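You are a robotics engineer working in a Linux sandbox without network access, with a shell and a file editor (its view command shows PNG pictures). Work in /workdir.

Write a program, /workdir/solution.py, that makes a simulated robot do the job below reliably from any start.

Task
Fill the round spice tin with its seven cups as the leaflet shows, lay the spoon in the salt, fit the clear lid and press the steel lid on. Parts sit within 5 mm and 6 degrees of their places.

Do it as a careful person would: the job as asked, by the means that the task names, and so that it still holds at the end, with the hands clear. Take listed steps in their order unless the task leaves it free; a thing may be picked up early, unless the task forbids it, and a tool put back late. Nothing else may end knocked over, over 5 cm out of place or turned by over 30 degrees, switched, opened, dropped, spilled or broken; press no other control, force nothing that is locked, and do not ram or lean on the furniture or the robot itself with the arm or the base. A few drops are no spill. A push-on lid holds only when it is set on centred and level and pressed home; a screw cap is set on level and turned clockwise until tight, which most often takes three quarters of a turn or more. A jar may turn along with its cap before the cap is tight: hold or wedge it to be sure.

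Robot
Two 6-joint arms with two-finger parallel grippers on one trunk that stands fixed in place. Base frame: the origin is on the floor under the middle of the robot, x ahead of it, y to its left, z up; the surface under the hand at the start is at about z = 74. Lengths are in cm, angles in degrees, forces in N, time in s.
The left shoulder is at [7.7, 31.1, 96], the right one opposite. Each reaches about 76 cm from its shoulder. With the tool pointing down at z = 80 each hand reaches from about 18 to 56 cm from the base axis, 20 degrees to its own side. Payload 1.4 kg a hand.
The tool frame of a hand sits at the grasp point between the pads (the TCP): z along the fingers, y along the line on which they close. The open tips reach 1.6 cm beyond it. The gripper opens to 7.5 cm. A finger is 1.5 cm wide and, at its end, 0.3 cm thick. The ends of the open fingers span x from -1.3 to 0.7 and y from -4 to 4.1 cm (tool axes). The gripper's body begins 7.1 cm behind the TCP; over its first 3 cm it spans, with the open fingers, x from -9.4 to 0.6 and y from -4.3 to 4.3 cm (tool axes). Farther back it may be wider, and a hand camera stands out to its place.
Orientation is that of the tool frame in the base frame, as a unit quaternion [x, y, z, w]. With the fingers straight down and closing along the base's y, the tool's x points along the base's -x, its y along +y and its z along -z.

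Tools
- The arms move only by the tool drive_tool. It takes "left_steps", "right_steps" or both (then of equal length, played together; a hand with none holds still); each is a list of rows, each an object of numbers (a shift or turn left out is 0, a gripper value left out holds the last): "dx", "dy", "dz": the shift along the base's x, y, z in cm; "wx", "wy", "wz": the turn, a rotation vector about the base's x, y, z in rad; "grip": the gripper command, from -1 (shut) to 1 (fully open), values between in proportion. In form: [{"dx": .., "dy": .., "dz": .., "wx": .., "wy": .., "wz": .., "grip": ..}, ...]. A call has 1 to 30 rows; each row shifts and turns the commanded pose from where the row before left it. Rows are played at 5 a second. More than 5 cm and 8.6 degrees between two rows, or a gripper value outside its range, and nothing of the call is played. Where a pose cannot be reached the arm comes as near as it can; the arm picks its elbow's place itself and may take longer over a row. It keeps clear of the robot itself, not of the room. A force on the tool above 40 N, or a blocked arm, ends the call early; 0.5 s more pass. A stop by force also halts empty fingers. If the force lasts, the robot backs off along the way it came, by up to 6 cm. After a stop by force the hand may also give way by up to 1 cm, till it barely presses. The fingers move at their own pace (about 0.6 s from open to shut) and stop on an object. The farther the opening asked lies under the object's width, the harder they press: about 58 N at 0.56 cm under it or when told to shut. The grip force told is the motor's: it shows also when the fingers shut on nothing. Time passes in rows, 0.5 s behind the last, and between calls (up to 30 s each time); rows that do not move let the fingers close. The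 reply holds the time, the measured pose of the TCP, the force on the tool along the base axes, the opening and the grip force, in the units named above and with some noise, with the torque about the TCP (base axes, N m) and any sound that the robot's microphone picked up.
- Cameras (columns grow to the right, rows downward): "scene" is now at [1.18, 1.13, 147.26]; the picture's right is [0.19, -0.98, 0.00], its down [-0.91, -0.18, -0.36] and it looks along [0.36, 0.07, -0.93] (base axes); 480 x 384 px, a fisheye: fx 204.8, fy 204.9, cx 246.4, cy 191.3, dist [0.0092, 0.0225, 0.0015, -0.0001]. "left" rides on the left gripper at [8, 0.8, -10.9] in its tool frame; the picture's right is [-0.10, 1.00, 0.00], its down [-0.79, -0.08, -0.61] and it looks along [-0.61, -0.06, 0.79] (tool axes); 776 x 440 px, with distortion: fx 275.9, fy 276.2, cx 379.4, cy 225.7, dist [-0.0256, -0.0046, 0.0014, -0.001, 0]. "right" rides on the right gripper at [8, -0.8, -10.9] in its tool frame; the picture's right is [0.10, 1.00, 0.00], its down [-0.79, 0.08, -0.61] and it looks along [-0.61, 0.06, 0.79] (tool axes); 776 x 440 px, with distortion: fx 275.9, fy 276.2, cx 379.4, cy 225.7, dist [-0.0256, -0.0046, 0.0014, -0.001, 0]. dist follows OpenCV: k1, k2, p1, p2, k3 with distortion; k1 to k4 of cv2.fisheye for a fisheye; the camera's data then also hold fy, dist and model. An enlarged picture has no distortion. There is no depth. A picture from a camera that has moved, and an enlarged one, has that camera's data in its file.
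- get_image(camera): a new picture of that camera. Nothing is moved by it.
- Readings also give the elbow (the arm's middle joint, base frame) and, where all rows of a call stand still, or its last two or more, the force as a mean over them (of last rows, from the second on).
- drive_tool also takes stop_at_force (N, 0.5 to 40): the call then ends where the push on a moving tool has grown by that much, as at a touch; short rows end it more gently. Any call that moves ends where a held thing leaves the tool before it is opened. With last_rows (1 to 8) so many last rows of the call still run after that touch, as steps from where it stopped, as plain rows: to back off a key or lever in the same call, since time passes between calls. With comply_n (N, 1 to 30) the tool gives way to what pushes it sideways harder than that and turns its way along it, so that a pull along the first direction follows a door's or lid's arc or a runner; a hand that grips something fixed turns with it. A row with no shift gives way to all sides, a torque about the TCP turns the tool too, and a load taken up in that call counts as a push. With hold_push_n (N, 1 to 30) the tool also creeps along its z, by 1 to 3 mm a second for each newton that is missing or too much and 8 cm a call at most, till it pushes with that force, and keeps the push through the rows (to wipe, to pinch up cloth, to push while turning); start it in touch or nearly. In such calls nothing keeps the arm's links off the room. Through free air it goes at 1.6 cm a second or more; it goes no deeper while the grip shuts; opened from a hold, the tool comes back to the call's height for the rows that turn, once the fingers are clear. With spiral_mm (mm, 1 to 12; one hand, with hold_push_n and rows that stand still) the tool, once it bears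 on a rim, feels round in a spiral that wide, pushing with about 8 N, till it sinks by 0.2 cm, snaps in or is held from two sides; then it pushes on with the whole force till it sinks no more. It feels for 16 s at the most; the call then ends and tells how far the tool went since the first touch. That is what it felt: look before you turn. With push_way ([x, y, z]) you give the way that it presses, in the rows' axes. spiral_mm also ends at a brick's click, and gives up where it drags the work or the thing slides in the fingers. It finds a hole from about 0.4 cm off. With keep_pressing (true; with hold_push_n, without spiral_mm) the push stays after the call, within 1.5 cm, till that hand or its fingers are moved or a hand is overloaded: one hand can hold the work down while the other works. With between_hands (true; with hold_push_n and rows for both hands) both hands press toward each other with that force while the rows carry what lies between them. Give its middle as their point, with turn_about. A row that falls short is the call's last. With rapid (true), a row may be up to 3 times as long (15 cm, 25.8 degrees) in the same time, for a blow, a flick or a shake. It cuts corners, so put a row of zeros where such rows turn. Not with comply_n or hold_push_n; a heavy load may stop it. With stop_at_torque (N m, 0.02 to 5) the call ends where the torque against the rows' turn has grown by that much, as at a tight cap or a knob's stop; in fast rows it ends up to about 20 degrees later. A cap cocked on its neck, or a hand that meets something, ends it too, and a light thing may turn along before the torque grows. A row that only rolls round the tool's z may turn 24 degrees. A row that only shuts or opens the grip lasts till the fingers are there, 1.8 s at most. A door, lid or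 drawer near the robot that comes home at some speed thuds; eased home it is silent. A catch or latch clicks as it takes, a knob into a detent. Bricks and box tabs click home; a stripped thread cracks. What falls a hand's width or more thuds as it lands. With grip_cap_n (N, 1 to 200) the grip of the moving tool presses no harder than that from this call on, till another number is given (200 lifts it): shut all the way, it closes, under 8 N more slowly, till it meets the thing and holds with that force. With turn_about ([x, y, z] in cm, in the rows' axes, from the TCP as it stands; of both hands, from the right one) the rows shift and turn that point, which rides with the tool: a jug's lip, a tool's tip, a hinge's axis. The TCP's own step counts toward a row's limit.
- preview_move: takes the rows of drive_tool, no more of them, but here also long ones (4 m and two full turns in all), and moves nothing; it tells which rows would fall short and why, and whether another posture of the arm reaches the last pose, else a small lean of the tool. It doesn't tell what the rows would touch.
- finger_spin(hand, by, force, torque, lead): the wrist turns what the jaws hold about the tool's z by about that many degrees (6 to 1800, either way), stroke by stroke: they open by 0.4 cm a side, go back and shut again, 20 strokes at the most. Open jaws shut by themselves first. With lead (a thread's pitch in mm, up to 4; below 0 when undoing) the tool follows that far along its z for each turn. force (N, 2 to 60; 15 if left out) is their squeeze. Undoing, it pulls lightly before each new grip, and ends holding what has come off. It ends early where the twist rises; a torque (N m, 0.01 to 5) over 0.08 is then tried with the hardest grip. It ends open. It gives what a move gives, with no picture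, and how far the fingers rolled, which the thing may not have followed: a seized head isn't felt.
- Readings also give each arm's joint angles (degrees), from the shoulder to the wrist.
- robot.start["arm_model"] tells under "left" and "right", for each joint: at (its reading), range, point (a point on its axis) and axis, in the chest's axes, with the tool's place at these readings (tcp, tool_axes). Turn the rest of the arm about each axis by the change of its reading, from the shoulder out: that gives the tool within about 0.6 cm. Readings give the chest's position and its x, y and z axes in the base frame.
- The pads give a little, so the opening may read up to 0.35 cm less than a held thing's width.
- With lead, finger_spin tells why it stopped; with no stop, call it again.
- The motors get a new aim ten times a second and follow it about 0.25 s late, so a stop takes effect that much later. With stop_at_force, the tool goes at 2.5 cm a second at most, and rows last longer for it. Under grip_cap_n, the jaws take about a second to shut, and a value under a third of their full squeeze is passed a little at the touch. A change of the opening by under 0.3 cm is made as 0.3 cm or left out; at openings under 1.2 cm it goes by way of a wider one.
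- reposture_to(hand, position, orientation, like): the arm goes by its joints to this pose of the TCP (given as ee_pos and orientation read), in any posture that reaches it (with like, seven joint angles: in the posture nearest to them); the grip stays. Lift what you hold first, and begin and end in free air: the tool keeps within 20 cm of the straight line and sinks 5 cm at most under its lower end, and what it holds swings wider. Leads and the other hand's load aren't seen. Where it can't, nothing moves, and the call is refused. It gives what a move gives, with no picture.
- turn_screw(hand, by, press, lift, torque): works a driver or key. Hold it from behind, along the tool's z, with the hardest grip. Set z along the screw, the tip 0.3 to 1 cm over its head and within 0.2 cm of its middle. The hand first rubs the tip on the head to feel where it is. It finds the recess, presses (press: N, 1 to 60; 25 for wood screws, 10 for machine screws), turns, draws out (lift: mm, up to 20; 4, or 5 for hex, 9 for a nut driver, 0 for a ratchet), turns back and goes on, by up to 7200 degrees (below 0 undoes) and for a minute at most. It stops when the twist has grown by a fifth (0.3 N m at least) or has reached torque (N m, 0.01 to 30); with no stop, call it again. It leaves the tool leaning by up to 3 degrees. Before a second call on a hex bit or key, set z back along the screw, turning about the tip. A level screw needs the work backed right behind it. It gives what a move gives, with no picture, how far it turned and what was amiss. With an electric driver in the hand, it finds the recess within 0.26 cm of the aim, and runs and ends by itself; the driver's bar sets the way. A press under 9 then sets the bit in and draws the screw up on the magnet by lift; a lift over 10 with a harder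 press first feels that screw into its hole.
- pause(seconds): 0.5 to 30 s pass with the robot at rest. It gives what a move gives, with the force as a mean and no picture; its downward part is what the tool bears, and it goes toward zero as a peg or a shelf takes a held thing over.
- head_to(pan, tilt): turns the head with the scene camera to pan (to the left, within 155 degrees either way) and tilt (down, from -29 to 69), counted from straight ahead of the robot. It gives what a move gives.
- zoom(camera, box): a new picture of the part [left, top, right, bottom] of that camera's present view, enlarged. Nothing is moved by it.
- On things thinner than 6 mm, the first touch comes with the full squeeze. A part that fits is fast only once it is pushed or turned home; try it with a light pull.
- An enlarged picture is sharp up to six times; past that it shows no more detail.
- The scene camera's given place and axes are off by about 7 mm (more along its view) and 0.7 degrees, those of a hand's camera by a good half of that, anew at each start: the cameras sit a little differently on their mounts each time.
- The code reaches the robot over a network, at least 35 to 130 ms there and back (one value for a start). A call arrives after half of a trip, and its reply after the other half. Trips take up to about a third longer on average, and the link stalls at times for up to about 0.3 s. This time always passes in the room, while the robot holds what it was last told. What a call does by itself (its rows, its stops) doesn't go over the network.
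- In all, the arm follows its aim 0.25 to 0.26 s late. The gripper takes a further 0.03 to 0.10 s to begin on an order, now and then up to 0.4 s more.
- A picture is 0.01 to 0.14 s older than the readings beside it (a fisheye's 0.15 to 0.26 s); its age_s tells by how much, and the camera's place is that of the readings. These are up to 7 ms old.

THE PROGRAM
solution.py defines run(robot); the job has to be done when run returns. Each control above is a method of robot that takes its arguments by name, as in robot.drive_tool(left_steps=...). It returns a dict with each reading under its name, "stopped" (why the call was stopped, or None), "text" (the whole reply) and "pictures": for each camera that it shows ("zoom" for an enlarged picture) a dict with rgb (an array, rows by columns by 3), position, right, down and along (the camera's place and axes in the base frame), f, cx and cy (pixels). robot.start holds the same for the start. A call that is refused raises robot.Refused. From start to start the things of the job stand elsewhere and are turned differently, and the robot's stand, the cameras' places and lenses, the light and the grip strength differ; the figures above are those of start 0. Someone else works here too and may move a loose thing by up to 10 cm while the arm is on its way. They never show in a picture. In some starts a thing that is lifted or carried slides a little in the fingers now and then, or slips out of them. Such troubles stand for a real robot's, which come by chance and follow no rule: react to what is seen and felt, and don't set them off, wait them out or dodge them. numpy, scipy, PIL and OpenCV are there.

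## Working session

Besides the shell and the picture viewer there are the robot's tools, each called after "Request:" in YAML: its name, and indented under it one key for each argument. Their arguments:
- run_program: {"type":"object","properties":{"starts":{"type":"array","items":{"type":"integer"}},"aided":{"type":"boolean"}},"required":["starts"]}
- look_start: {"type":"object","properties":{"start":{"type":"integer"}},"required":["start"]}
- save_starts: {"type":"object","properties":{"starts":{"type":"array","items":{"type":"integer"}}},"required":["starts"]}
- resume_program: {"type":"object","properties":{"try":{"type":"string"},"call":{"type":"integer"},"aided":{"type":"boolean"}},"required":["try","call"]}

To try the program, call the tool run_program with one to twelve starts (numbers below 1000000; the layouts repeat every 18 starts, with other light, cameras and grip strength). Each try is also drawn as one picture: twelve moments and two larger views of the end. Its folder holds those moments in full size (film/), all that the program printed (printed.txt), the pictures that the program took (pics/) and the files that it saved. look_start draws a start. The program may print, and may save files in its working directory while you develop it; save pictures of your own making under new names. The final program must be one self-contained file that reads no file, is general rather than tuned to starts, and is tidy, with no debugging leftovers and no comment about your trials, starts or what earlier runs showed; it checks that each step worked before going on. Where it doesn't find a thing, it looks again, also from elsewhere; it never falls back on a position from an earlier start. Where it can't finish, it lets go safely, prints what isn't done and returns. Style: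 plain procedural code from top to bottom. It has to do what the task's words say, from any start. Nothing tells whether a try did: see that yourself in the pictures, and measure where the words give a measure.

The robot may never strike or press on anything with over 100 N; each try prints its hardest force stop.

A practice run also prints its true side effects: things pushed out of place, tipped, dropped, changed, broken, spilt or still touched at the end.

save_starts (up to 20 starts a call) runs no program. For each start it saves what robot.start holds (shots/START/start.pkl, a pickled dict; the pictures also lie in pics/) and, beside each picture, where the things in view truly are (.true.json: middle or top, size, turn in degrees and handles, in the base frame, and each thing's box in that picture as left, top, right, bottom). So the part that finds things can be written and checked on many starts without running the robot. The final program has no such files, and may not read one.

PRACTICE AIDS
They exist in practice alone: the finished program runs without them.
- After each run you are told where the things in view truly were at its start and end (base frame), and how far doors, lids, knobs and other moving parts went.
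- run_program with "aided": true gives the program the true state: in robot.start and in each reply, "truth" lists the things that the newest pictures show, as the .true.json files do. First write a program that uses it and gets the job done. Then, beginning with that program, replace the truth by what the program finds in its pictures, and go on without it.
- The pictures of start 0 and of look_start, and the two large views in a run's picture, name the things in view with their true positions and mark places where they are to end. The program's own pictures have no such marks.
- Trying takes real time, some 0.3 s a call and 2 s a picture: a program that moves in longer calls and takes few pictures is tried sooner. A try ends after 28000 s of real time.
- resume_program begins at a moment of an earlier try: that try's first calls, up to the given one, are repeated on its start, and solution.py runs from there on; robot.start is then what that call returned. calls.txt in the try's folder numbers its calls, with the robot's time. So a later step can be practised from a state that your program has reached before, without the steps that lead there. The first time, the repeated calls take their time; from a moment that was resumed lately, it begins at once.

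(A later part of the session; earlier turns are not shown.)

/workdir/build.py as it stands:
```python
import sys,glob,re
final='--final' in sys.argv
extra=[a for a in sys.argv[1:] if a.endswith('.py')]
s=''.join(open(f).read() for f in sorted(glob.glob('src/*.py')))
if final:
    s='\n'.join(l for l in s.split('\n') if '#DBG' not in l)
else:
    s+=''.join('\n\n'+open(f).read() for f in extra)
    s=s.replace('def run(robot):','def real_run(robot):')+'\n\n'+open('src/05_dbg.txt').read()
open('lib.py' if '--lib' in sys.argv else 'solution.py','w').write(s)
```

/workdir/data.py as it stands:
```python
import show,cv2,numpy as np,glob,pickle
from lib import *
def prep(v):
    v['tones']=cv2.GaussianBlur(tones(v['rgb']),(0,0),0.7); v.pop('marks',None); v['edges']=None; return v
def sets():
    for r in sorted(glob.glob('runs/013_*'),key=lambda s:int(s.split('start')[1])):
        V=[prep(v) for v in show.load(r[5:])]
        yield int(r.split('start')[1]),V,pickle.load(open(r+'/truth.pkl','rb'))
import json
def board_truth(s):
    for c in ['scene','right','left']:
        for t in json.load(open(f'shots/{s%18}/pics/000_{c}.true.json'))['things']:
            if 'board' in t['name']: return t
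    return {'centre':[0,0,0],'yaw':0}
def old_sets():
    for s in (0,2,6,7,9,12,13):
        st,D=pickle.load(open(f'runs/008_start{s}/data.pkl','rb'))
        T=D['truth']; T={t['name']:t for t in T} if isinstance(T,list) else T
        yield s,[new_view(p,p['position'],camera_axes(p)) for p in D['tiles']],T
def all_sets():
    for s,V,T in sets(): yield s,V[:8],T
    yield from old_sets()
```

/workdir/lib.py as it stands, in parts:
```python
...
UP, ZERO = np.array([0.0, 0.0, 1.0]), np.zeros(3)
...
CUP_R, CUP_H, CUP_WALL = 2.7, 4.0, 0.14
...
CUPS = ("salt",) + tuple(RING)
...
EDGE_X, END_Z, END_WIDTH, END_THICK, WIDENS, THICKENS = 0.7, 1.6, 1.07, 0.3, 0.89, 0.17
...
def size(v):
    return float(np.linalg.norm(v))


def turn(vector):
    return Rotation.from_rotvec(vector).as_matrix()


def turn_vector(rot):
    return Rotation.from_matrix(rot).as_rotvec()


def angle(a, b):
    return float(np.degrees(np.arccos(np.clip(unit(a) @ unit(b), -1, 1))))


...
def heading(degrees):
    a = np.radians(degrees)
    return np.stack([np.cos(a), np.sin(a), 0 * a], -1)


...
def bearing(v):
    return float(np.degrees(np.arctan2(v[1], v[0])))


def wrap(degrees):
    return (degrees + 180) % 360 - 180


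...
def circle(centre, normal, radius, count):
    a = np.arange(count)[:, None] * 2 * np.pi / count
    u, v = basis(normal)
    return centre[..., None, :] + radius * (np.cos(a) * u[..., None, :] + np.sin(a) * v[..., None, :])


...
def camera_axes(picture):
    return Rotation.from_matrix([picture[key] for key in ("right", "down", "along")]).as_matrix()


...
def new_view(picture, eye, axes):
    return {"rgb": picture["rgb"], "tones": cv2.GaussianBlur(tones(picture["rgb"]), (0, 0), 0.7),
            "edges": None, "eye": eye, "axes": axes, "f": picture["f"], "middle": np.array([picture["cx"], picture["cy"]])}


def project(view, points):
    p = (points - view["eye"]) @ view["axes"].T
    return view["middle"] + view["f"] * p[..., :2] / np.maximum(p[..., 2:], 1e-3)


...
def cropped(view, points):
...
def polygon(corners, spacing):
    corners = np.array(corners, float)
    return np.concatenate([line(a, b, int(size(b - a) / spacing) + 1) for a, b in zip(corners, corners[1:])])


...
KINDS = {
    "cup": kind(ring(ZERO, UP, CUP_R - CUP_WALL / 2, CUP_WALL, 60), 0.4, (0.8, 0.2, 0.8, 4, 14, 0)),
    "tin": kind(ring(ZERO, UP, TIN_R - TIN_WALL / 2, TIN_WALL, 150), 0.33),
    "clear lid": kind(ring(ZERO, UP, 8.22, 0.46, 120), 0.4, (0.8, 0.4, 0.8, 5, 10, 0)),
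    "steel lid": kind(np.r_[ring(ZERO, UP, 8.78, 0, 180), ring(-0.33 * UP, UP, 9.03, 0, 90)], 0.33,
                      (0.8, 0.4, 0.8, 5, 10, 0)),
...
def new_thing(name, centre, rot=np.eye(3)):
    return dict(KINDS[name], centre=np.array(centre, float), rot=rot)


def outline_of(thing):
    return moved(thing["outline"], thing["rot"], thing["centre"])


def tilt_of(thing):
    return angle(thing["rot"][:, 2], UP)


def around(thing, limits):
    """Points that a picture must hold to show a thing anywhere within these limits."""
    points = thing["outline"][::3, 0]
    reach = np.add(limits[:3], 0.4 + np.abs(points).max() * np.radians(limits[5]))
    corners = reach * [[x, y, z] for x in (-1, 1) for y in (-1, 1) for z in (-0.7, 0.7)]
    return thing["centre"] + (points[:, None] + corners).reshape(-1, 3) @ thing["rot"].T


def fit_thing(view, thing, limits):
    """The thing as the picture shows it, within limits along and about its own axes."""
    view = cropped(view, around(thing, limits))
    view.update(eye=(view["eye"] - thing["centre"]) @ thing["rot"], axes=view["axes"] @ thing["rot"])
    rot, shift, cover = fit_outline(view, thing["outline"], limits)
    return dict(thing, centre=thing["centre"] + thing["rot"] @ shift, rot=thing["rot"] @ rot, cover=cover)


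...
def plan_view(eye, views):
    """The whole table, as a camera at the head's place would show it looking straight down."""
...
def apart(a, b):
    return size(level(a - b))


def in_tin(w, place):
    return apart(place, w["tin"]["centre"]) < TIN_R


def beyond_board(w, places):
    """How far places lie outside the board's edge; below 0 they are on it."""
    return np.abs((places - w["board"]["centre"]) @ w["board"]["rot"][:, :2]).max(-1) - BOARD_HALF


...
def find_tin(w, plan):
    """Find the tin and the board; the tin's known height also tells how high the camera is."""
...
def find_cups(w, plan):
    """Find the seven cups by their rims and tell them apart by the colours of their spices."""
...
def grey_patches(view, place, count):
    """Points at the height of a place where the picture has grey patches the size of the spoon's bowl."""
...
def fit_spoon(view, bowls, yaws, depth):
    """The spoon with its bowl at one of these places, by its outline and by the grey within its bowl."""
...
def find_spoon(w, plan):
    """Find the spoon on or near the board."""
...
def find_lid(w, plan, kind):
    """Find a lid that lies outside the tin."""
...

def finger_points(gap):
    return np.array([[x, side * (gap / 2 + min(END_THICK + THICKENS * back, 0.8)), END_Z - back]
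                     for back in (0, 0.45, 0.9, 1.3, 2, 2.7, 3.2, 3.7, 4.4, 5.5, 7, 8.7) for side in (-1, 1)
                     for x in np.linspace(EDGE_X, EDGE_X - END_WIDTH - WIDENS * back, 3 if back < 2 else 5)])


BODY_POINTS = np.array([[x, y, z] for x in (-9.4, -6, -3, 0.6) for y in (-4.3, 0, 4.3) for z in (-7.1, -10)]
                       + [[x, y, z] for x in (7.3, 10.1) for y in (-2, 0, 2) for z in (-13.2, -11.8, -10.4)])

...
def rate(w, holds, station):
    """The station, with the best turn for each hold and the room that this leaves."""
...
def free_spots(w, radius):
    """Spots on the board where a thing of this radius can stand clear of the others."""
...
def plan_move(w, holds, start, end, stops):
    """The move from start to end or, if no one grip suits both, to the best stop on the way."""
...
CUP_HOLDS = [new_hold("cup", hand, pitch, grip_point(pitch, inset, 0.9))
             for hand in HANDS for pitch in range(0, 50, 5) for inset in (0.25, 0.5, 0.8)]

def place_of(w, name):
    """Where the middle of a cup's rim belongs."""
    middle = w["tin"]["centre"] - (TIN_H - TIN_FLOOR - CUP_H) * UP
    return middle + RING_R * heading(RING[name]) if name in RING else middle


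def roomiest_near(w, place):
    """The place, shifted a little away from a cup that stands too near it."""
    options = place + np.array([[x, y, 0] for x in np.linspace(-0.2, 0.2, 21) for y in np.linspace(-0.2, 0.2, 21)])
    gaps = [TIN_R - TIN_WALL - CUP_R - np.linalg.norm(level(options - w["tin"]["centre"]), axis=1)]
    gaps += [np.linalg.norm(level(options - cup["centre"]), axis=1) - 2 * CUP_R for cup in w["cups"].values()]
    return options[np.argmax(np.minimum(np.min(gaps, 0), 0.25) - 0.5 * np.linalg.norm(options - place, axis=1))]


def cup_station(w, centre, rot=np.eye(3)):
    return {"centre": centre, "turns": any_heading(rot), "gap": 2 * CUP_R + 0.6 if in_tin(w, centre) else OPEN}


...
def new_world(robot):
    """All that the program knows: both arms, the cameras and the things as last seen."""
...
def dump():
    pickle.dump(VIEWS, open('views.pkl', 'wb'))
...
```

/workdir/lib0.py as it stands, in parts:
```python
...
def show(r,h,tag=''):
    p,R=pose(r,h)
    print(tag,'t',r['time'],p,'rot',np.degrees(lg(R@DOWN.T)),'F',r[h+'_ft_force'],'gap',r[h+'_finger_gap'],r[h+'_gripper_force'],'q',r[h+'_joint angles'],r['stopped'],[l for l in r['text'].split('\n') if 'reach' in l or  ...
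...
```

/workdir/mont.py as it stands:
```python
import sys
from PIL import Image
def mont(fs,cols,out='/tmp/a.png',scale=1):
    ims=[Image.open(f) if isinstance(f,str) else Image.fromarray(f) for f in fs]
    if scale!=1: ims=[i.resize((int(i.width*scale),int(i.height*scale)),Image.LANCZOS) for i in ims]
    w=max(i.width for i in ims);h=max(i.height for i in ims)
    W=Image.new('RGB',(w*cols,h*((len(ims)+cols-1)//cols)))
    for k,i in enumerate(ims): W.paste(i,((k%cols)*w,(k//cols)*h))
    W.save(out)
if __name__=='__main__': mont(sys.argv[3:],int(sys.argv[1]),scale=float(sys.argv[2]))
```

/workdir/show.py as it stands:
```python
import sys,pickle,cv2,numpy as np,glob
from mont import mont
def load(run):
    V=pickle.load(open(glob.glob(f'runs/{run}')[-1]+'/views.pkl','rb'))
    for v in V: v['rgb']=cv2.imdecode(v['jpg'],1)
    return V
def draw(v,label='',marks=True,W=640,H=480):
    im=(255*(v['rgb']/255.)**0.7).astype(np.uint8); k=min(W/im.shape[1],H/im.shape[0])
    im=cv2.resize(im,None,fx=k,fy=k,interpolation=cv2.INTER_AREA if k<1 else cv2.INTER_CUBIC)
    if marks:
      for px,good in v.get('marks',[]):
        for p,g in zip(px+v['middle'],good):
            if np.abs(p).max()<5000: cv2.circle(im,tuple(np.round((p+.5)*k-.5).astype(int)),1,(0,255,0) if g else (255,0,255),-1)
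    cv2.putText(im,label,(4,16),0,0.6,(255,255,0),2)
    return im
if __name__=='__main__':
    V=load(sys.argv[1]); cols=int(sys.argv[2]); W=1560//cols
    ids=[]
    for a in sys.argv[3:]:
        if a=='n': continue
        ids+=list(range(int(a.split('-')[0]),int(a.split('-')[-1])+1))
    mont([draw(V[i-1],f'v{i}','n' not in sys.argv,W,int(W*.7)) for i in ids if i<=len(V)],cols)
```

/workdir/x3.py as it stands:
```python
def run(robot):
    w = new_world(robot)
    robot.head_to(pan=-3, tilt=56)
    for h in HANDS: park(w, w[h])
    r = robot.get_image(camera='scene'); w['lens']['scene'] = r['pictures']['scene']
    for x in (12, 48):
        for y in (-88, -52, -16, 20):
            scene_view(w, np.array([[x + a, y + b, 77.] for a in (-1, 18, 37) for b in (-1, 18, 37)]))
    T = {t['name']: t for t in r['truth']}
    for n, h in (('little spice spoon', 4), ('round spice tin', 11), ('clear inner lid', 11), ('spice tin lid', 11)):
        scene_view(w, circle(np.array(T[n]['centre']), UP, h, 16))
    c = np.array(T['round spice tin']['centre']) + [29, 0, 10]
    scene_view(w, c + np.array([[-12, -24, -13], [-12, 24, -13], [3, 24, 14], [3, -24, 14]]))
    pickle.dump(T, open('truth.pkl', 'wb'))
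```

```bash
cd /workdir && python3 - <<'E'
s=open('src/40_plan.py').read()
old=s[s.index('def finger_points'):s.index('BODY_POINTS =')]
new='''def finger_points(gap):
    """Points on the outer faces of both fingers."""
    return np.array([[x, side * (gap / 2 + max(END_THICK + THICKENS * back, 0.42 * back - 0.2)), END_Z - back]
                     for back in (0, 0.45, 0.9, 1.3, 1.8, 2.3, 2.7, 3.1, 3.6, 4.4, 5.5, 7) for side in (-1, 1)
                     for x in np.linspace(EDGE_X, EDGE_X - max(END_WIDTH + WIDENS * back, 1.5), 3 if back < 2 else 5)])


'''
s=s.replace(old,new)
open('src/40_plan.py','w').write(s)
s=open('src/60_cups.py').read()
s=s.replace('(0.25, 0.5, 0.8)','(0.25, 0.6, 0.95)').replace('2 * CUP_R + 0.6','2 * CUP_R + 0.45')
open('src/60_cups.py','w').write(s)
E
python3 build.py --lib; cat > t11.py <<'E'
from data import *
import lib,time,sys,os
class R: pass
if not os.path.exists('/tmp/worlds.pkl'):
    W=[]
    for s,V,T in all_sets():
        r=R(); r.start=pickle.load(open(f'shots/{s%18}/start.pkl','rb')); w=new_world(r)
        plan=plan_view(V[0]['eye'],V); find_tin(w,plan); find_cups(w,plan); find_spoon(w,plan); find_lid(w,plan,'clear lid'); find_lid(w,plan,'steel lid')
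        for k in ('robot','lens','reply'): w.pop(k)
        W.append((s,w))
    pickle.dump(W,open('/tmp/worlds.pkl','wb'))
W=pickle.load(open('/tmp/worlds.pkl','rb'))
order=CUPS[:4]+tuple(CUPS[4+int(c)] for c in sys.argv[1]); LIFT=float(sys.argv[2])
for s,w in sorted(W,key=lambda a:a[0]%18):
    o=[]; t=time.time()
    for name in order:
        for k in range(3):
            cup=w['cups'].pop(name)
            stops=[cup_station(w,spot+CUP_H*UP) for spot in free_spots(w,CUP_R)]
            pl=roomiest_near(w,place_of(w,name))
            m=plan_move(w,CUP_HOLDS,cup_station(w,cup['centre'],cup['rot']),cup_station(w,pl+LIFT*UP),stops)
            ins=in_tin(w,m['end']['centre'])
            if ins:
                for d in np.arange(0,1.25,0.1):
                    if rate(w,[m['hold']],cup_station(w,pl+d*UP))['room'][0]>0.18: break
            w['cups'][name]=new_thing('cup',pl if ins else m['end']['centre'])
            o.append('%s%s%d %.2f%s'%(name[:3]+' ' if k==0 else '',m['hold']['hand'][0],round(angle(m['hold']['rot'][2],-UP)),m['room'],' d%d|'%round(10*d) if ins else '>'))
            if ins: break
    print(s,*o)
E
python3 t11.py 012 0.4
```

```text
0 sal l30 0.60 d0| fen r30 0.60 d0| chi l25 0.60> r40 0.51 d0| tur r40 0.51 d0| cum l45 0.41 d0| cor l15 0.60> r0 0.35 d2| mus l15 0.60> r10 0.20 d2|
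1 sal r25 0.60 d0| fen r45 0.37 d0| chi l45 0.03> r40 0.51 d0| tur l45 0.29 d3| cum l25 0.60> r35 0.44 d0| cor l15 0.60> r25 0.03 d6| mus l20 0.60> r25 0.03 d6|
20 sal l30 0.60 d0| fen l20 0.21 d0| chi l45 0.29 d3| tur l40 0.48 d0| cum l45 0.25 d0| cor l25 -0.13 d12| mus l15 0.11 d9|
2 sal l30 0.60 d0| fen l25 0.60> l20 0.34 d0| chi l45 0.29 d3| tur l45 0.45 d0| cum l45 0.25 d4| cor l25 -0.13 d12| mus l15 0.06 d12|
3 sal l15 0.60 d0| fen l15 0.60 d0| chi l40 0.51 d0| tur l40 0.51 d0| cum l40 0.51 d0| cor l0 0.33 d0| mus l10 0.20 d2|
4 sal r20 0.60 d0| fen l15 0.60 d0| chi l45 0.44 d0| tur l40 0.51 d0| cum l40 0.51 d0| cor l30 0.09 d9| mus l10 0.20 d2|
5 sal r15 0.60 d0| fen l30 0.60> r35 0.60 d0| chi l45 -0.11 d12| tur r40 0.51 d0| cum l45 0.14> r25 0.28 d3| cor l15 0.60> r15 0.13 d8| mus l15 0.60> r15 0.11 d9|
24 sal r15 0.60 d0| fen r35 0.46 d0| chi l40 0.60> r40 0.51 d0| tur r40 0.51 d0| cum l45 0.23> r40 0.51 d0| cor l25 0.60> r0 0.37 d2| mus l30 0.60> r10 0.20 d2|
6 sal r20 0.60 d0| fen r35 0.47 d0| chi l40 0.60> r40 0.51 d0| tur r40 0.51 d0| cum l45 0.24> r40 0.51 d0| cor l15 0.60> r0 0.37 d2| mus l30 0.60> r10 0.20 d2|
7 sal r20 0.60 d0| fen r45 0.31 d0| chi l45 0.21> r40 0.51 d0| tur r40 0.51 d0| cum r45 0.34 d3| cor l15 0.60> r0 0.37 d0| mus l15 0.60> r10 0.20 d2|
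9 sal r15 0.60 d0| fen l40 0.60> r30 0.60 d0| chi l15 0.60> r40 0.51 d0| tur r40 0.51 d0| cum l45 0.40 d0| cor l15 0.60> r25 0.03 d6| mus l15 0.07 d12|
10 sal r15 0.60 d0| fen l15 0.60 d0| chi l40 0.28 d0| tur l40 0.51 d0| cum l40 0.51 d0| cor l15 0.60> r0 0.37 d0| mus l10 0.20 d2|
11 sal l15 0.60 d0| fen l20 0.34 d0| chi l45 0.45 d0| tur l40 0.51 d0| cum l40 0.51 d0| cor l30 0.28 d1| mus l10 0.20 d2|
12 sal r15 0.60 d0| fen r15 0.60 d0| chi r40 0.51 d0| tur r40 0.51 d0| cum r40 0.51 d0| cor l15 0.60> r0 0.37 d0| mus r10 0.20 d2|
13 sal l45 0.60 d0| fen l45 0.17> r40 0.60 d0| chi l25 0.60> r40 0.51 d0| tur r40 0.51 d0| cum l45 0.60> r40 0.14 d6| cor l15 0.60> r15 0.10 d9| mus l15 0.60> r15 0.10 d9|
14 sal r25 0.60 d0| fen r40 0.60 d0| chi l45 0.60> r40 0.51 d0| tur r40 0.51 d0| cum l40 0.60> r35 0.36 d0| cor l15 0.60> r0 0.20 d2| mus l15 0.60> r15 0.11 d9|
15 sal r30 0.60 d0| fen l30 0.60> r40 0.60 d0| chi l20 0.59> r40 0.51 d0| tur l45 0.45 d0| cum l40 0.60> r30 0.28 d1| cor l15 0.60> r25 0.03 d6| mus l25 0.03 d10|
16 sal l15 0.60 d0| fen l15 0.60 d0| chi l40 0.51 d0| tur l40 0.51 d0| cum l40 0.51 d0| cor l0 0.36 d0| mus l10 0.20 d2|
17 sal r25 0.60 d0| fen r40 0.60 d0| chi l35 0.60> r40 0.51 d0| tur r40 0.51 d0| cum l20 0.60> r35 0.44 d0| cor l15 0.60> r0 0.37 d0| mus l15 0.60> r10 0.20 d2|
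```

```bash
cd /workdir && cat > t13.py <<'E'
from lib import *
import pickle,itertools,sys
W=pickle.load(open('/tmp/worlds.pkl','rb')); LIFT=float(sys.argv[1])
seen=set()
for s,w in sorted(W,key=lambda a:a[0]%18):
    if s%18 in seen: continue
    seen.add(s%18); o=[]
    for step in (CUPS[1:4],CUPS[4:]):
        before=CUPS[:CUPS.index(step[0])]; memo={}
        for order in itertools.permutations(step):
            rs=[]
            for k,name in enumerate(order):
                key=(name,frozenset(order[:k]))
                if key not in memo:
                    w['cups']={n:new_thing('cup',place_of(w,n)) for n in before+order[:k]}
                    r=rate(w,CUP_HOLDS,cup_station(w,place_of(w,name)+LIFT*UP))['room']; memo[key]=r.max()
                rs.append(memo[key])
            o.append(''.join(n[0] if n not in('cumin',) else 'u' for n in order)+' '+'/'.join('%d'%round(100*r) for r in rs))
        o.append('|')
    print(s%18,np.round(w['tin']['centre'][:2]),*o[:1],*o[2:3],*o[6:-1])
E
python3 t13.py 0.3
```

```text
0 [ 44. -12.] fct 60/45/45 cft 60/33/45 | ucm 42/33/20 umc 42/33/20 cum 60/20/20 cmu 60/20/20 muc 33/42/20 mcu 33/44/20
1 [ 49. -13.] fct 60/45/45 cft 60/33/45 | ucm 37/33/20 umc 37/33/20 cum 60/19/20 cmu 60/20/19 muc 33/37/20 mcu 33/33/19
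2 [53. -1.] fct 44/45/45 cft 60/13/45 | ucm 24/20/20 umc 24/20/20 cum 48/-5/20 cmu 48/20/-5 muc 20/24/20 mcu 20/28/-5
3 [43. -2.] fct 60/45/45 cft 60/37/45 | ucm 45/33/20 umc 45/33/20 cum 60/20/20 cmu 60/20/20 muc 33/45/20 mcu 33/45/20
4 [43. -6.] fct 60/45/45 cft 60/33/45 | ucm 45/33/20 umc 45/33/20 cum 60/20/20 cmu 60/20/20 muc 33/45/20 mcu 33/45/20
5 [ 52. -12.] fct 60/45/45 cft 60/32/45 | ucm 28/33/20 umc 28/33/20 cum 60/18/20 cmu 60/20/18 muc 33/28/20 mcu 33/33/18
6 [ 50. -24.] fct 60/45/45 cft 60/33/45 | ucm 45/33/20 umc 45/33/20 cum 60/12/20 cmu 60/20/12 muc 33/45/20 mcu 33/33/12
7 [ 50. -24.] fct 60/45/45 cft 60/33/45 | ucm 45/33/20 umc 45/33/20 cum 60/12/20 cmu 60/20/12 muc 33/45/20 mcu 33/33/12
9 [49. -7.] fct 60/45/45 cft 60/32/45 | ucm 35/33/20 umc 35/33/20 cum 60/20/20 cmu 60/20/20 muc 33/35/20 mcu 33/36/20
10 [ 37. -13.] fct 60/45/45 cft 60/33/45 | ucm 45/33/20 umc 45/33/20 cum 60/20/20 cmu 60/20/20 muc 33/45/20 mcu 33/45/20
11 [40. -7.] fct 60/45/45 cft 60/37/45 | ucm 45/33/20 umc 45/33/20 cum 60/20/20 cmu 60/20/20 muc 33/45/20 mcu 33/45/20
12 [ 39. -25.] fct 60/45/45 cft 60/33/45 | ucm 45/33/20 umc 45/33/20 cum 60/12/20 cmu 60/20/12 muc 33/45/20 mcu 33/33/12
13 [ 54. -13.] fct 60/45/45 cft 60/20/45 | ucm 14/32/20 umc 14/32/20 cum 60/12/20 cmu 60/20/12 muc 32/14/20 mcu 32/33/12
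14 [ 50. -12.] fct 60/45/45 cft 60/33/45 | ucm 37/33/20 umc 37/33/20 cum 60/20/20 cmu 60/20/20 muc 33/37/20 mcu 33/33/20
15 [50. -9.] fct 60/45/45 cft 60/32/45 | ucm 31/33/20 umc 31/33/20 cum 60/20/20 cmu 60/20/20 muc 33/31/20 mcu 33/33/20
16 [43. -2.] fct 60/45/45 cft 60/37/45 | ucm 45/33/20 umc 45/33/20 cum 60/20/20 cmu 60/20/20 muc 33/45/20 mcu 33/45/20
17 [ 49. -17.] fct 60/45/45 cft 60/33/45 | ucm 45/33/20 umc 45/33/20 cum 60/15/20 cmu 60/20/15 muc 33/45/20 mcu 33/33/15
```

```bash
cd /workdir && cat > t14.py <<'E'
from data import *
from mont import mont
out=[]
for s,V,T in all_sets():
    if s in (20,24,3,4,7,14,16): continue
    plan=plan_view(V[0]['eye'],V)
    im=(255*(plan['rgb']/255.)**0.6).astype(np.uint8).copy()
    for x in range(20,80,10):
        for y in range(-60,50,10):
            p=project(plan,np.array([x,y,74.])); cv2.circle(im,tuple(p.astype(int)),6,(255,0,255) if x==30 or y==0 else (0,255,0),-1)
    im=cv2.resize(im,(520,260),interpolation=cv2.INTER_AREA); cv2.putText(im,str(s),(4,18),0,0.7,(255,255,0),2); out.append(im)
mont(out,3)
E
python3 t14.py
```

```text
(no output)
```

View /tmp/a.png

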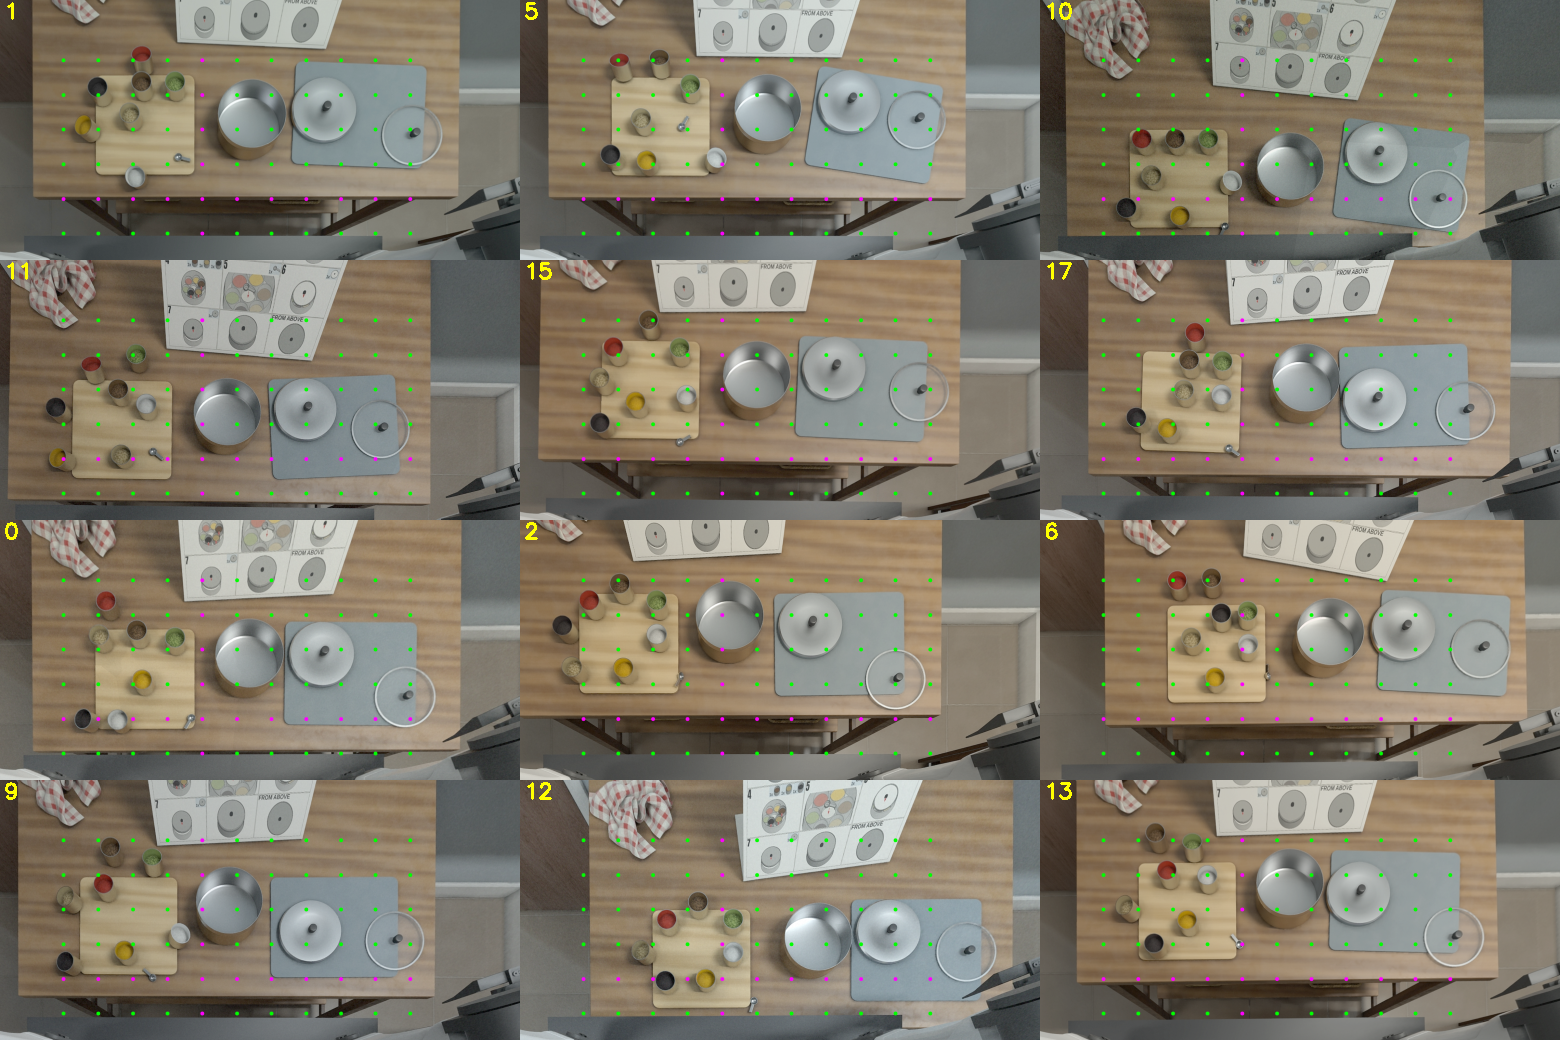

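```bash
cd /workdir && ls runs/015_start*/ | tr '\n' ' '; for r in runs/015_start*/; do [ -f $r/log.txt ] && grep -A6 "ground" $r/log.txt | cut -c1-420 | head -20; done; grep -n -B3 -A3 "hold_push" runs/015_start9/calls.txt | cut -c1-200 | head -20
```

```text
runs/015_start12/: calls.txt film film.png pics printed.txt solution.py  runs/015_start3/: calls.txt film film.png log.txt pics printed.txt solution.py views.pkl  runs/015_start8/: calls.txt film film.png pics printed.txt solution.py  runs/015_start9/: calls.txt film film.png pics printed.txt solution.py 
```

```bash
cd /workdir && cat t9.py; grep -n -i -B2 -A12 "spoon" x3.py | head -50; python3 - <<'E'
import pickle,numpy as np
from lib import *
np.set_printoptions(precision=1,suppress=True)
for s,w in sorted(pickle.load(open('/tmp/worlds.pkl','rb')),key=lambda a:a[0]%18):
    sp=w['spoon']; print(s,sp['centre'],'yaw %.0f'%bearing(sp['rot'][:,0]),'tilt %.0f'%tilt_of(sp),'beyond %.1f'%beyond_board(w,sp['centre']),end=' | ')
E
```

```text
from data import *
from mont import mont
import time,lib
def rep(p,t,off=0):
    if not p: return 'NONE'
    R=p['rot']
    return '%.2f %s yaw %d tilt %d/%d roll %d'%(p['cover'],p['centre']+R@[1.15,0,-.45]-off-t['centre'],wrap(bearing(R[:,0])-t['yaw']),tilt_of(p),t['tilt'],np.degrees(np.arcsin(R[2,1])))
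def overlay(v,p,label):
    v=cropped(v,around(p,(1,1,1,0,0,0))); v['marks']=[(project(v,outline_of(p)[:,0])-v['middle'],np.ones(99,bool))]
    return show.draw(v,label,True,260,220)
ims=[]
for s,V,T in all_sets():
    plan=plan_view(V[0]['eye'],V); w={}
    find_tin(w,plan); w['cups']={n:new_thing('cup',np.array(T[n+' cup']['centre'])+2*UP) for n in CUPS}; find_spoon(w,plan)
    off=w['tin']['centre']-np.array(T['round spice tin']['centre'])-3.4*UP
    print(s,rep(w['spoon'],T['little spice spoon'],off)); ims.append(overlay(plan,w['spoon'],str(s)))
for s in (0,2,6,7,9,12,13):
    st,D=pickle.load(open(f'runs/008_start{s}/data.pkl','rb'))
    t=[t for t in D['truth'] if 'spoon' in t['name']][0] if isinstance(D['truth'],list) else D['truth']['little spice spoon']
    for h,n,r,z,fz in D['hand']:
        if 'spoon' not in n: continue
        v=new_view(z,z['position'],camera_axes(z)); b=np.array(t['centre'])-1.15*heading(t['yaw'])+.4*UP
        t0=time.time()
        p=fit_spoon(v,[q for q in grey_patches(v,b,6) if apart(q,b)<3][:2],[t['yaw']],1.5)
        print(s,'hand along %d'%wrap(bearing(b-v['eye'])-t['yaw']),rep(p,t),'%.1f'%(time.time()-t0))
        if p: ims.append(overlay(v,p,str(s)))
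mont(ims,6)
8-            scene_view(w, np.array([[x + a, y + b, 77.] for a in (-1, 18, 37) for b in (-1, 18, 37)]))
9-    T = {t['name']: t for t in r['truth']}
10:    for n, h in (('little spice spoon', 4), ('round spice tin', 11), ('clear inner lid', 11), ('spice tin lid', 11)):
11-        scene_view(w, circle(np.array(T[n]['centre']), UP, h, 16))
12-    c = np.array(T['round spice tin']['centre']) + [29, 0, 10]
13-    scene_view(w, c + np.array([[-12, -24, -13], [-12, 24, -13], [3, 24, 14], [3, -24, 14]]))
14-    pickle.dump(T, open('truth.pkl', 'wb'))
0 [29.4  3.  75.3] yaw 148 tilt 12 beyond -0.9 | 1 [40.9  6.7 75.3] yaw -103 tilt 56 beyond -4.5 | 20 [40.4 12.  75.3] yaw 154 tilt 71 beyond 1.0 | 2 [41.1 11.5 75.3] yaw 158 tilt 53 beyond 0.8 | 3 [33.7 19.  75.3] yaw -84 tilt 39 beyond -6.5 | 4 [30.   8.1 75.4] yaw -118 tilt 41 beyond 0.4 | 5 [50.4 11.5 75.3] yaw -30 tilt 9 beyond -7.8 | 24 [41.4 -8.2 74.9] yaw 6 tilt 46 beyond 0.6 | 6 [42.3 -7.  74.8] yaw 2 tilt 47 beyond 0.4 | 7 [43.8 -3.7 75.3] yaw -123 tilt 23 beyond -1.7 | 9 [30.3 14.3 75.4] yaw 48 tilt 37 beyond 1.2 | 10 [22.3  4.9 75.3] yaw 160 tilt 22 beyond -0.2 | 11 [31.8 13.9 75.3] yaw -130 tilt 13 beyond -4.9 | 12 [23.4 -9.  75.2] yaw 163 tilt 10 beyond 0.9 | 13 [39.8  0.8 75.3] yaw 42 tilt 15 beyond 1.0 | 14 [36.   1.5 75.3] yaw -91 tilt 50 beyond 1.1 | 15 [34.5 12.3 75.4] yaw -56 tilt 22 beyond 1.2 | 16 [33.5 13.7 75.3] yaw 77 tilt 6 beyond -0.5 | 17 [32.7  3.7 75.3] yaw -124 tilt 11 beyond -1.0 | 
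```

```bash
cd /workdir && cat > t15.py <<'E'
from data import *
import time
rng=np.random.default_rng(1)
for s in (0,2,6,7,9,12,13):
    st,D=pickle.load(open(f'runs/008_start{s}/data.pkl','rb'))
    t=[t for t in D['truth'] if 'spoon' in t['name']][0] if isinstance(D['truth'],list) else D['truth']['little spice spoon']
    for h,n,r,z,fz in D['hand']:
        if 'spoon' not in n: continue
        v=new_view(z,z['position'],camera_axes(z)); b=np.array(t['centre'])-1.15*heading(t['yaw'])+.4*UP
        p=fit_spoon(v,[q for q in grey_patches(v,b,6) if apart(q,b)<3][:2],[t['yaw']],1.5)
        if not p: print(s,'none'); continue
        o=[]
        for k in range(5):
            g=dict(p,centre=p['centre']+rng.uniform(-1,1,3)*[2,2,1],rot=turn(rng.normal(size=3)*0.06)@p['rot'])
            q=fit_thing(v,g,(3.5,3.5,2.5,9,9,9))
            o.append('%.2f %.1f %2d'%(q['cover'],size(q['centre']-p['centre']),np.degrees(size(turn_vector(q['rot']@p['rot'].T)))))
        print(s,t['centre'][2],t['tilt'],'along %4d'%wrap(bearing(b-v['eye'])-t['yaw']),'%.2f'%p['cover'],'pitch %d roll %d'%(np.degrees(np.arcsin(p['rot'][2,0])),np.degrees(np.arcsin(p['rot'][2,1]))),' | '.join(o))
E
python3 t15.py
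```

```text
0 75.2 0 along  177 0.96 pitch -4 roll 2 0.91 0.0  1 | 0.95 0.1  0 | 0.94 0.1  0 | 0.93 0.1  0 | 0.94 0.0  0
0 75.2 0 along  102 0.98 pitch -2 roll 2 0.98 0.2  2 | 0.97 0.2  1 | 0.96 0.1  1 | 0.98 0.1  1 | 0.96 0.0  0
2 75.0 59 along  169 0.85 pitch 6 roll -56 0.80 0.1  0 | 0.83 0.1  0 | 0.81 0.1  0 | 0.86 0.0  0 | 0.84 0.1  0
2 75.0 59 along   95 0.74 pitch 6 roll -54 0.73 5.0 18 | 0.73 2.2  6 | 0.70 3.7  6 | 0.72 1.2  7 | 0.80 3.0  6
6 74.7 55 along  -39 0.85 pitch -10 roll 54 0.54 2.9 17 | 0.82 0.4  4 | 0.51 1.1  8 | 0.73 1.2 16 | 0.55 5.4 12
6 74.7 55 along -105 0.74 pitch -1 roll 55 0.75 0.3  1 | 0.78 0.5  7 | 0.81 1.0  6 | 0.80 2.4 12 | 0.82 0.7  2
7 75.2 0 along  100 0.91 pitch 0 roll 1 0.87 0.0  0 | 0.87 0.0  0 | 0.88 0.0  0 | 0.88 0.0  0 | 0.88 0.0  0
7 75.2 0 along   15 0.89 pitch 0 roll 0 0.83 0.0  0 | 0.82 0.1  0 | 0.84 0.1  0 | 0.85 0.0  0 | 0.84 0.0  0
9 74.9 31 along  -90 0.91 pitch 0 roll -14 0.84 0.0  8 | 0.87 0.1  1 | 0.86 0.0  8 | 0.85 0.0  6 | 0.85 0.0  7
9 74.9 31 along -164 0.93 pitch 9 roll -27 0.84 0.1  1 | 0.91 0.0  0 | 0.91 0.0  0 | 0.87 0.1  0 | 0.90 0.1  0
12 74.5 0 along  165 0.97 pitch -1 roll 3 0.96 0.0  0 | 0.96 0.0  0 | 0.96 0.0  0 | 0.96 0.0  0 | 0.96 0.0  0
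12 74.5 0 along   91 0.94 pitch 0 roll 1 0.86 0.1  2 | 0.86 0.1  1 | 0.85 0.0  2 | 0.87 0.0  0 | 0.89 0.0  0
13 74.8 12 along  -81 0.96 pitch 9 roll -5 0.96 0.0  0 | 0.98 0.0  0 | 0.97 0.0  0 | 0.95 0.0  1 | 0.97 0.0  0
13 74.8 12 along -159 0.96 pitch 8 roll -4 0.94 0.1  0 | 0.94 0.0  0 | 0.94 0.0  0 | 0.95 0.0  0 | 0.94 0.1  0
```

```bash
cd /workdir && cat > t16.py <<'E'
from data import *
from mont import mont
ims=[]
for s in (2,6,9,13):
    st,D=pickle.load(open(f'runs/008_start{s}/data.pkl','rb'))
    t=[t for t in D['truth'] if 'spoon' in t['name']][0] if isinstance(D['truth'],list) else D['truth']['little spice spoon']
    for h,n,r,z,fz in D['hand']:
        if 'spoon' not in n: continue
        v=new_view(z,z['position'],camera_axes(z)); b=np.array(t['centre'])-1.15*heading(t['yaw'])+.4*UP
        p=fit_spoon(v,[q for q in grey_patches(v,b,6) if apart(q,b)<3][:2],[t['yaw']],1.5)
        v=cropped(v,around(p,(1.5,1.5,1,0,0,0))); ims.append(show.draw(v,str(s),False,390,330))
mont(ims,4)
E
python3 t16.py
```

```text
(no output)
```

View /tmp/a.png

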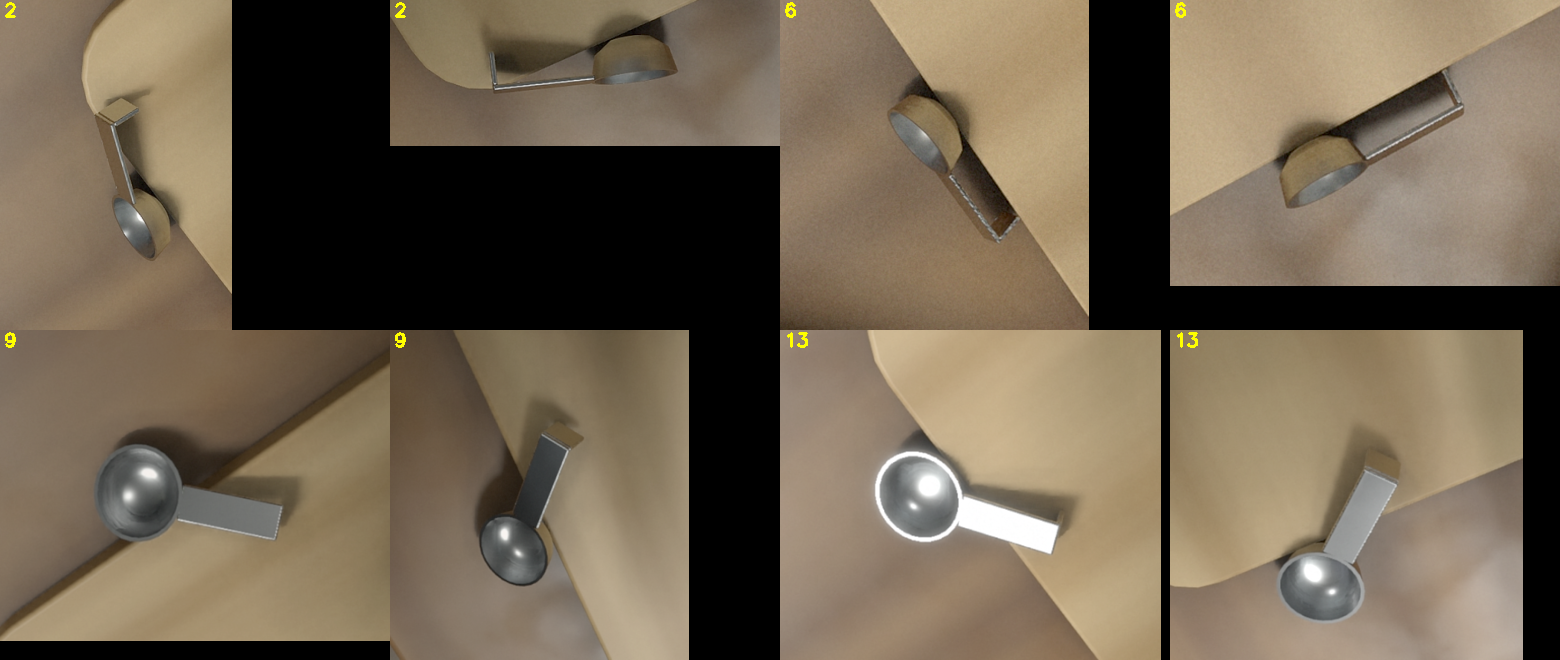

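```bash
cd /workdir && cat > t15.py <<'E'
from data import *
from mont import mont
rng=np.random.default_rng(1)
base=KINDS['spoon']['outline']
foot=polygon([[3.35,-.4,0],[3.35,-.4,-.87],[3.35,.4,-.87],[3.35,.4,0]],0.12)
side=polygon([[-1.05,0,0],[-.93,0,-.62],[-.6,0,-.9],[.6,0,-.9],[.93,0,-.62],[1.05,0,0]],0.15)
O={'foot':np.r_[base,foot],'both':np.r_[base,foot,side]}
ims=[]
for s in (2,6,9,0):
    st,D=pickle.load(open(f'runs/008_start{s}/data.pkl','rb'))
    t=[t for t in D['truth'] if 'spoon' in t['name']][0] if isinstance(D['truth'],list) else D['truth']['little spice spoon']
    for h,n,r,z,fz in D['hand']:
        if 'spoon' not in n: continue
        v=new_view(z,z['position'],camera_axes(z)); b=np.array(t['centre'])-1.15*heading(t['yaw'])+.4*UP
        p=fit_spoon(v,[q for q in grey_patches(v,b,6) if apart(q,b)<3][:2],[t['yaw']],1.5)
        for name,ol in O.items():
          o=[]; Q=[]
          for k in range(6):
            g=dict(p,outline=ol,centre=p['centre']+rng.uniform(-1,1,3)*[2,2,1],rot=turn(rng.normal(size=3)*0.06)@p['rot'])
            q=fit_thing(v,g,(3.5,3.5,2.5,9,9,9)); Q.append(q)
          b=max(Q,key=lambda q:q['cover'])
          print(s,name,' | '.join('%.2f %.1f %2d'%(q['cover'],size(q['centre']-b['centre']),np.degrees(size(turn_vector(q['rot']@b['rot'].T)))) for q in Q),'%.1f'%size(b['centre']-p['centre']))
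        vv=cropped(v,around(b,(.7,.7,.5,0,0,0))); vv['marks']=[(project(vv,outline_of(b)[:,0])-vv['middle'],np.ones(199,bool))]; ims.append(show.draw(vv,str(s),True,390,330))
mont(ims,4)
E
python3 t15.py
```

```text
2 foot 0.85 0.0  0 | 0.82 0.0  3 | 0.85 0.0  0 | 0.86 0.0  0 | 0.81 0.0  3 | 0.79 0.1  3 0.1
2 both 0.72 0.0  0 | 0.73 0.0  0 | 0.69 0.1  0 | 0.72 0.1  0 | 0.71 0.1  0 | 0.72 0.1  0 0.1
2 foot 0.82 0.0  0 | 0.81 0.6  0 | 0.72 1.2  1 | 0.77 0.6  0 | 0.74 3.7  6 | 0.77 1.0  2 4.8
2 both 0.72 0.6  1 | 0.71 0.2  9 | 0.71 0.1  0 | 0.71 0.6  1 | 0.73 0.0  0 | 0.73 0.1  6 0.5
6 foot 0.50 1.2 12 | 0.80 0.1  0 | 0.44 5.2 13 | 0.49 1.9 19 | 0.81 0.0  0 | 0.81 0.0  0 0.7
6 both 0.59 1.8 19 | 0.74 0.0  0 | 0.73 0.2  2 | 0.75 0.1  0 | 0.76 0.0  0 | 0.75 0.1  0 1.1
6 foot 0.75 1.2  6 | 0.71 1.4  6 | 0.81 0.0  0 | 0.73 2.9 11 | 0.81 0.4  0 | 0.71 2.9  1 1.2
6 both 0.81 0.2  6 | 0.82 0.2  6 | 0.83 0.0  0 | 0.79 0.0 20 | 0.83 0.0  0 | 0.83 0.2  6 0.2
9 foot 0.75 0.1 25 | 0.73 0.1 18 | 0.82 0.0  0 | 0.69 0.1 13 | 0.75 0.1  4 | 0.82 0.0 20 0.0
9 both 0.67 0.1  4 | 0.66 0.0 10 | 0.72 0.0  0 | 0.68 0.0 20 | 0.69 0.1 20 | 0.68 0.1 25 0.0
9 foot 0.90 0.0  0 | 0.89 0.0  0 | 0.91 0.0  0 | 0.88 0.0  0 | 0.91 0.0  0 | 0.89 0.1  0 0.1
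9 both 0.77 0.1  0 | 0.78 0.0  0 | 0.77 0.0  0 | 0.74 0.1  0 | 0.77 0.0  0 | 0.78 0.1  0 0.1
0 foot 0.86 0.1  0 | 0.87 0.0  0 | 0.87 0.0  0 | 0.85 0.0  0 | 0.85 0.0  0 | 0.87 0.0  0 0.0
0 both 0.76 0.0  0 | 0.75 0.1  1 | 0.74 0.0  0 | 0.75 0.0  0 | 0.73 0.1  1 | 0.75 0.0  0 0.0
0 foot 0.87 0.1  1 | 0.91 0.0  0 | 0.90 0.0  0 | 0.91 0.0  0 | 0.91 0.0  0 | 0.90 0.0  0 0.2
0 both 0.79 0.0  0 | 0.80 0.0  0 | 0.79 0.0  0 | 0.79 0.0  0 | 0.79 0.0  0 | 0.80 0.0  0 0.1
```

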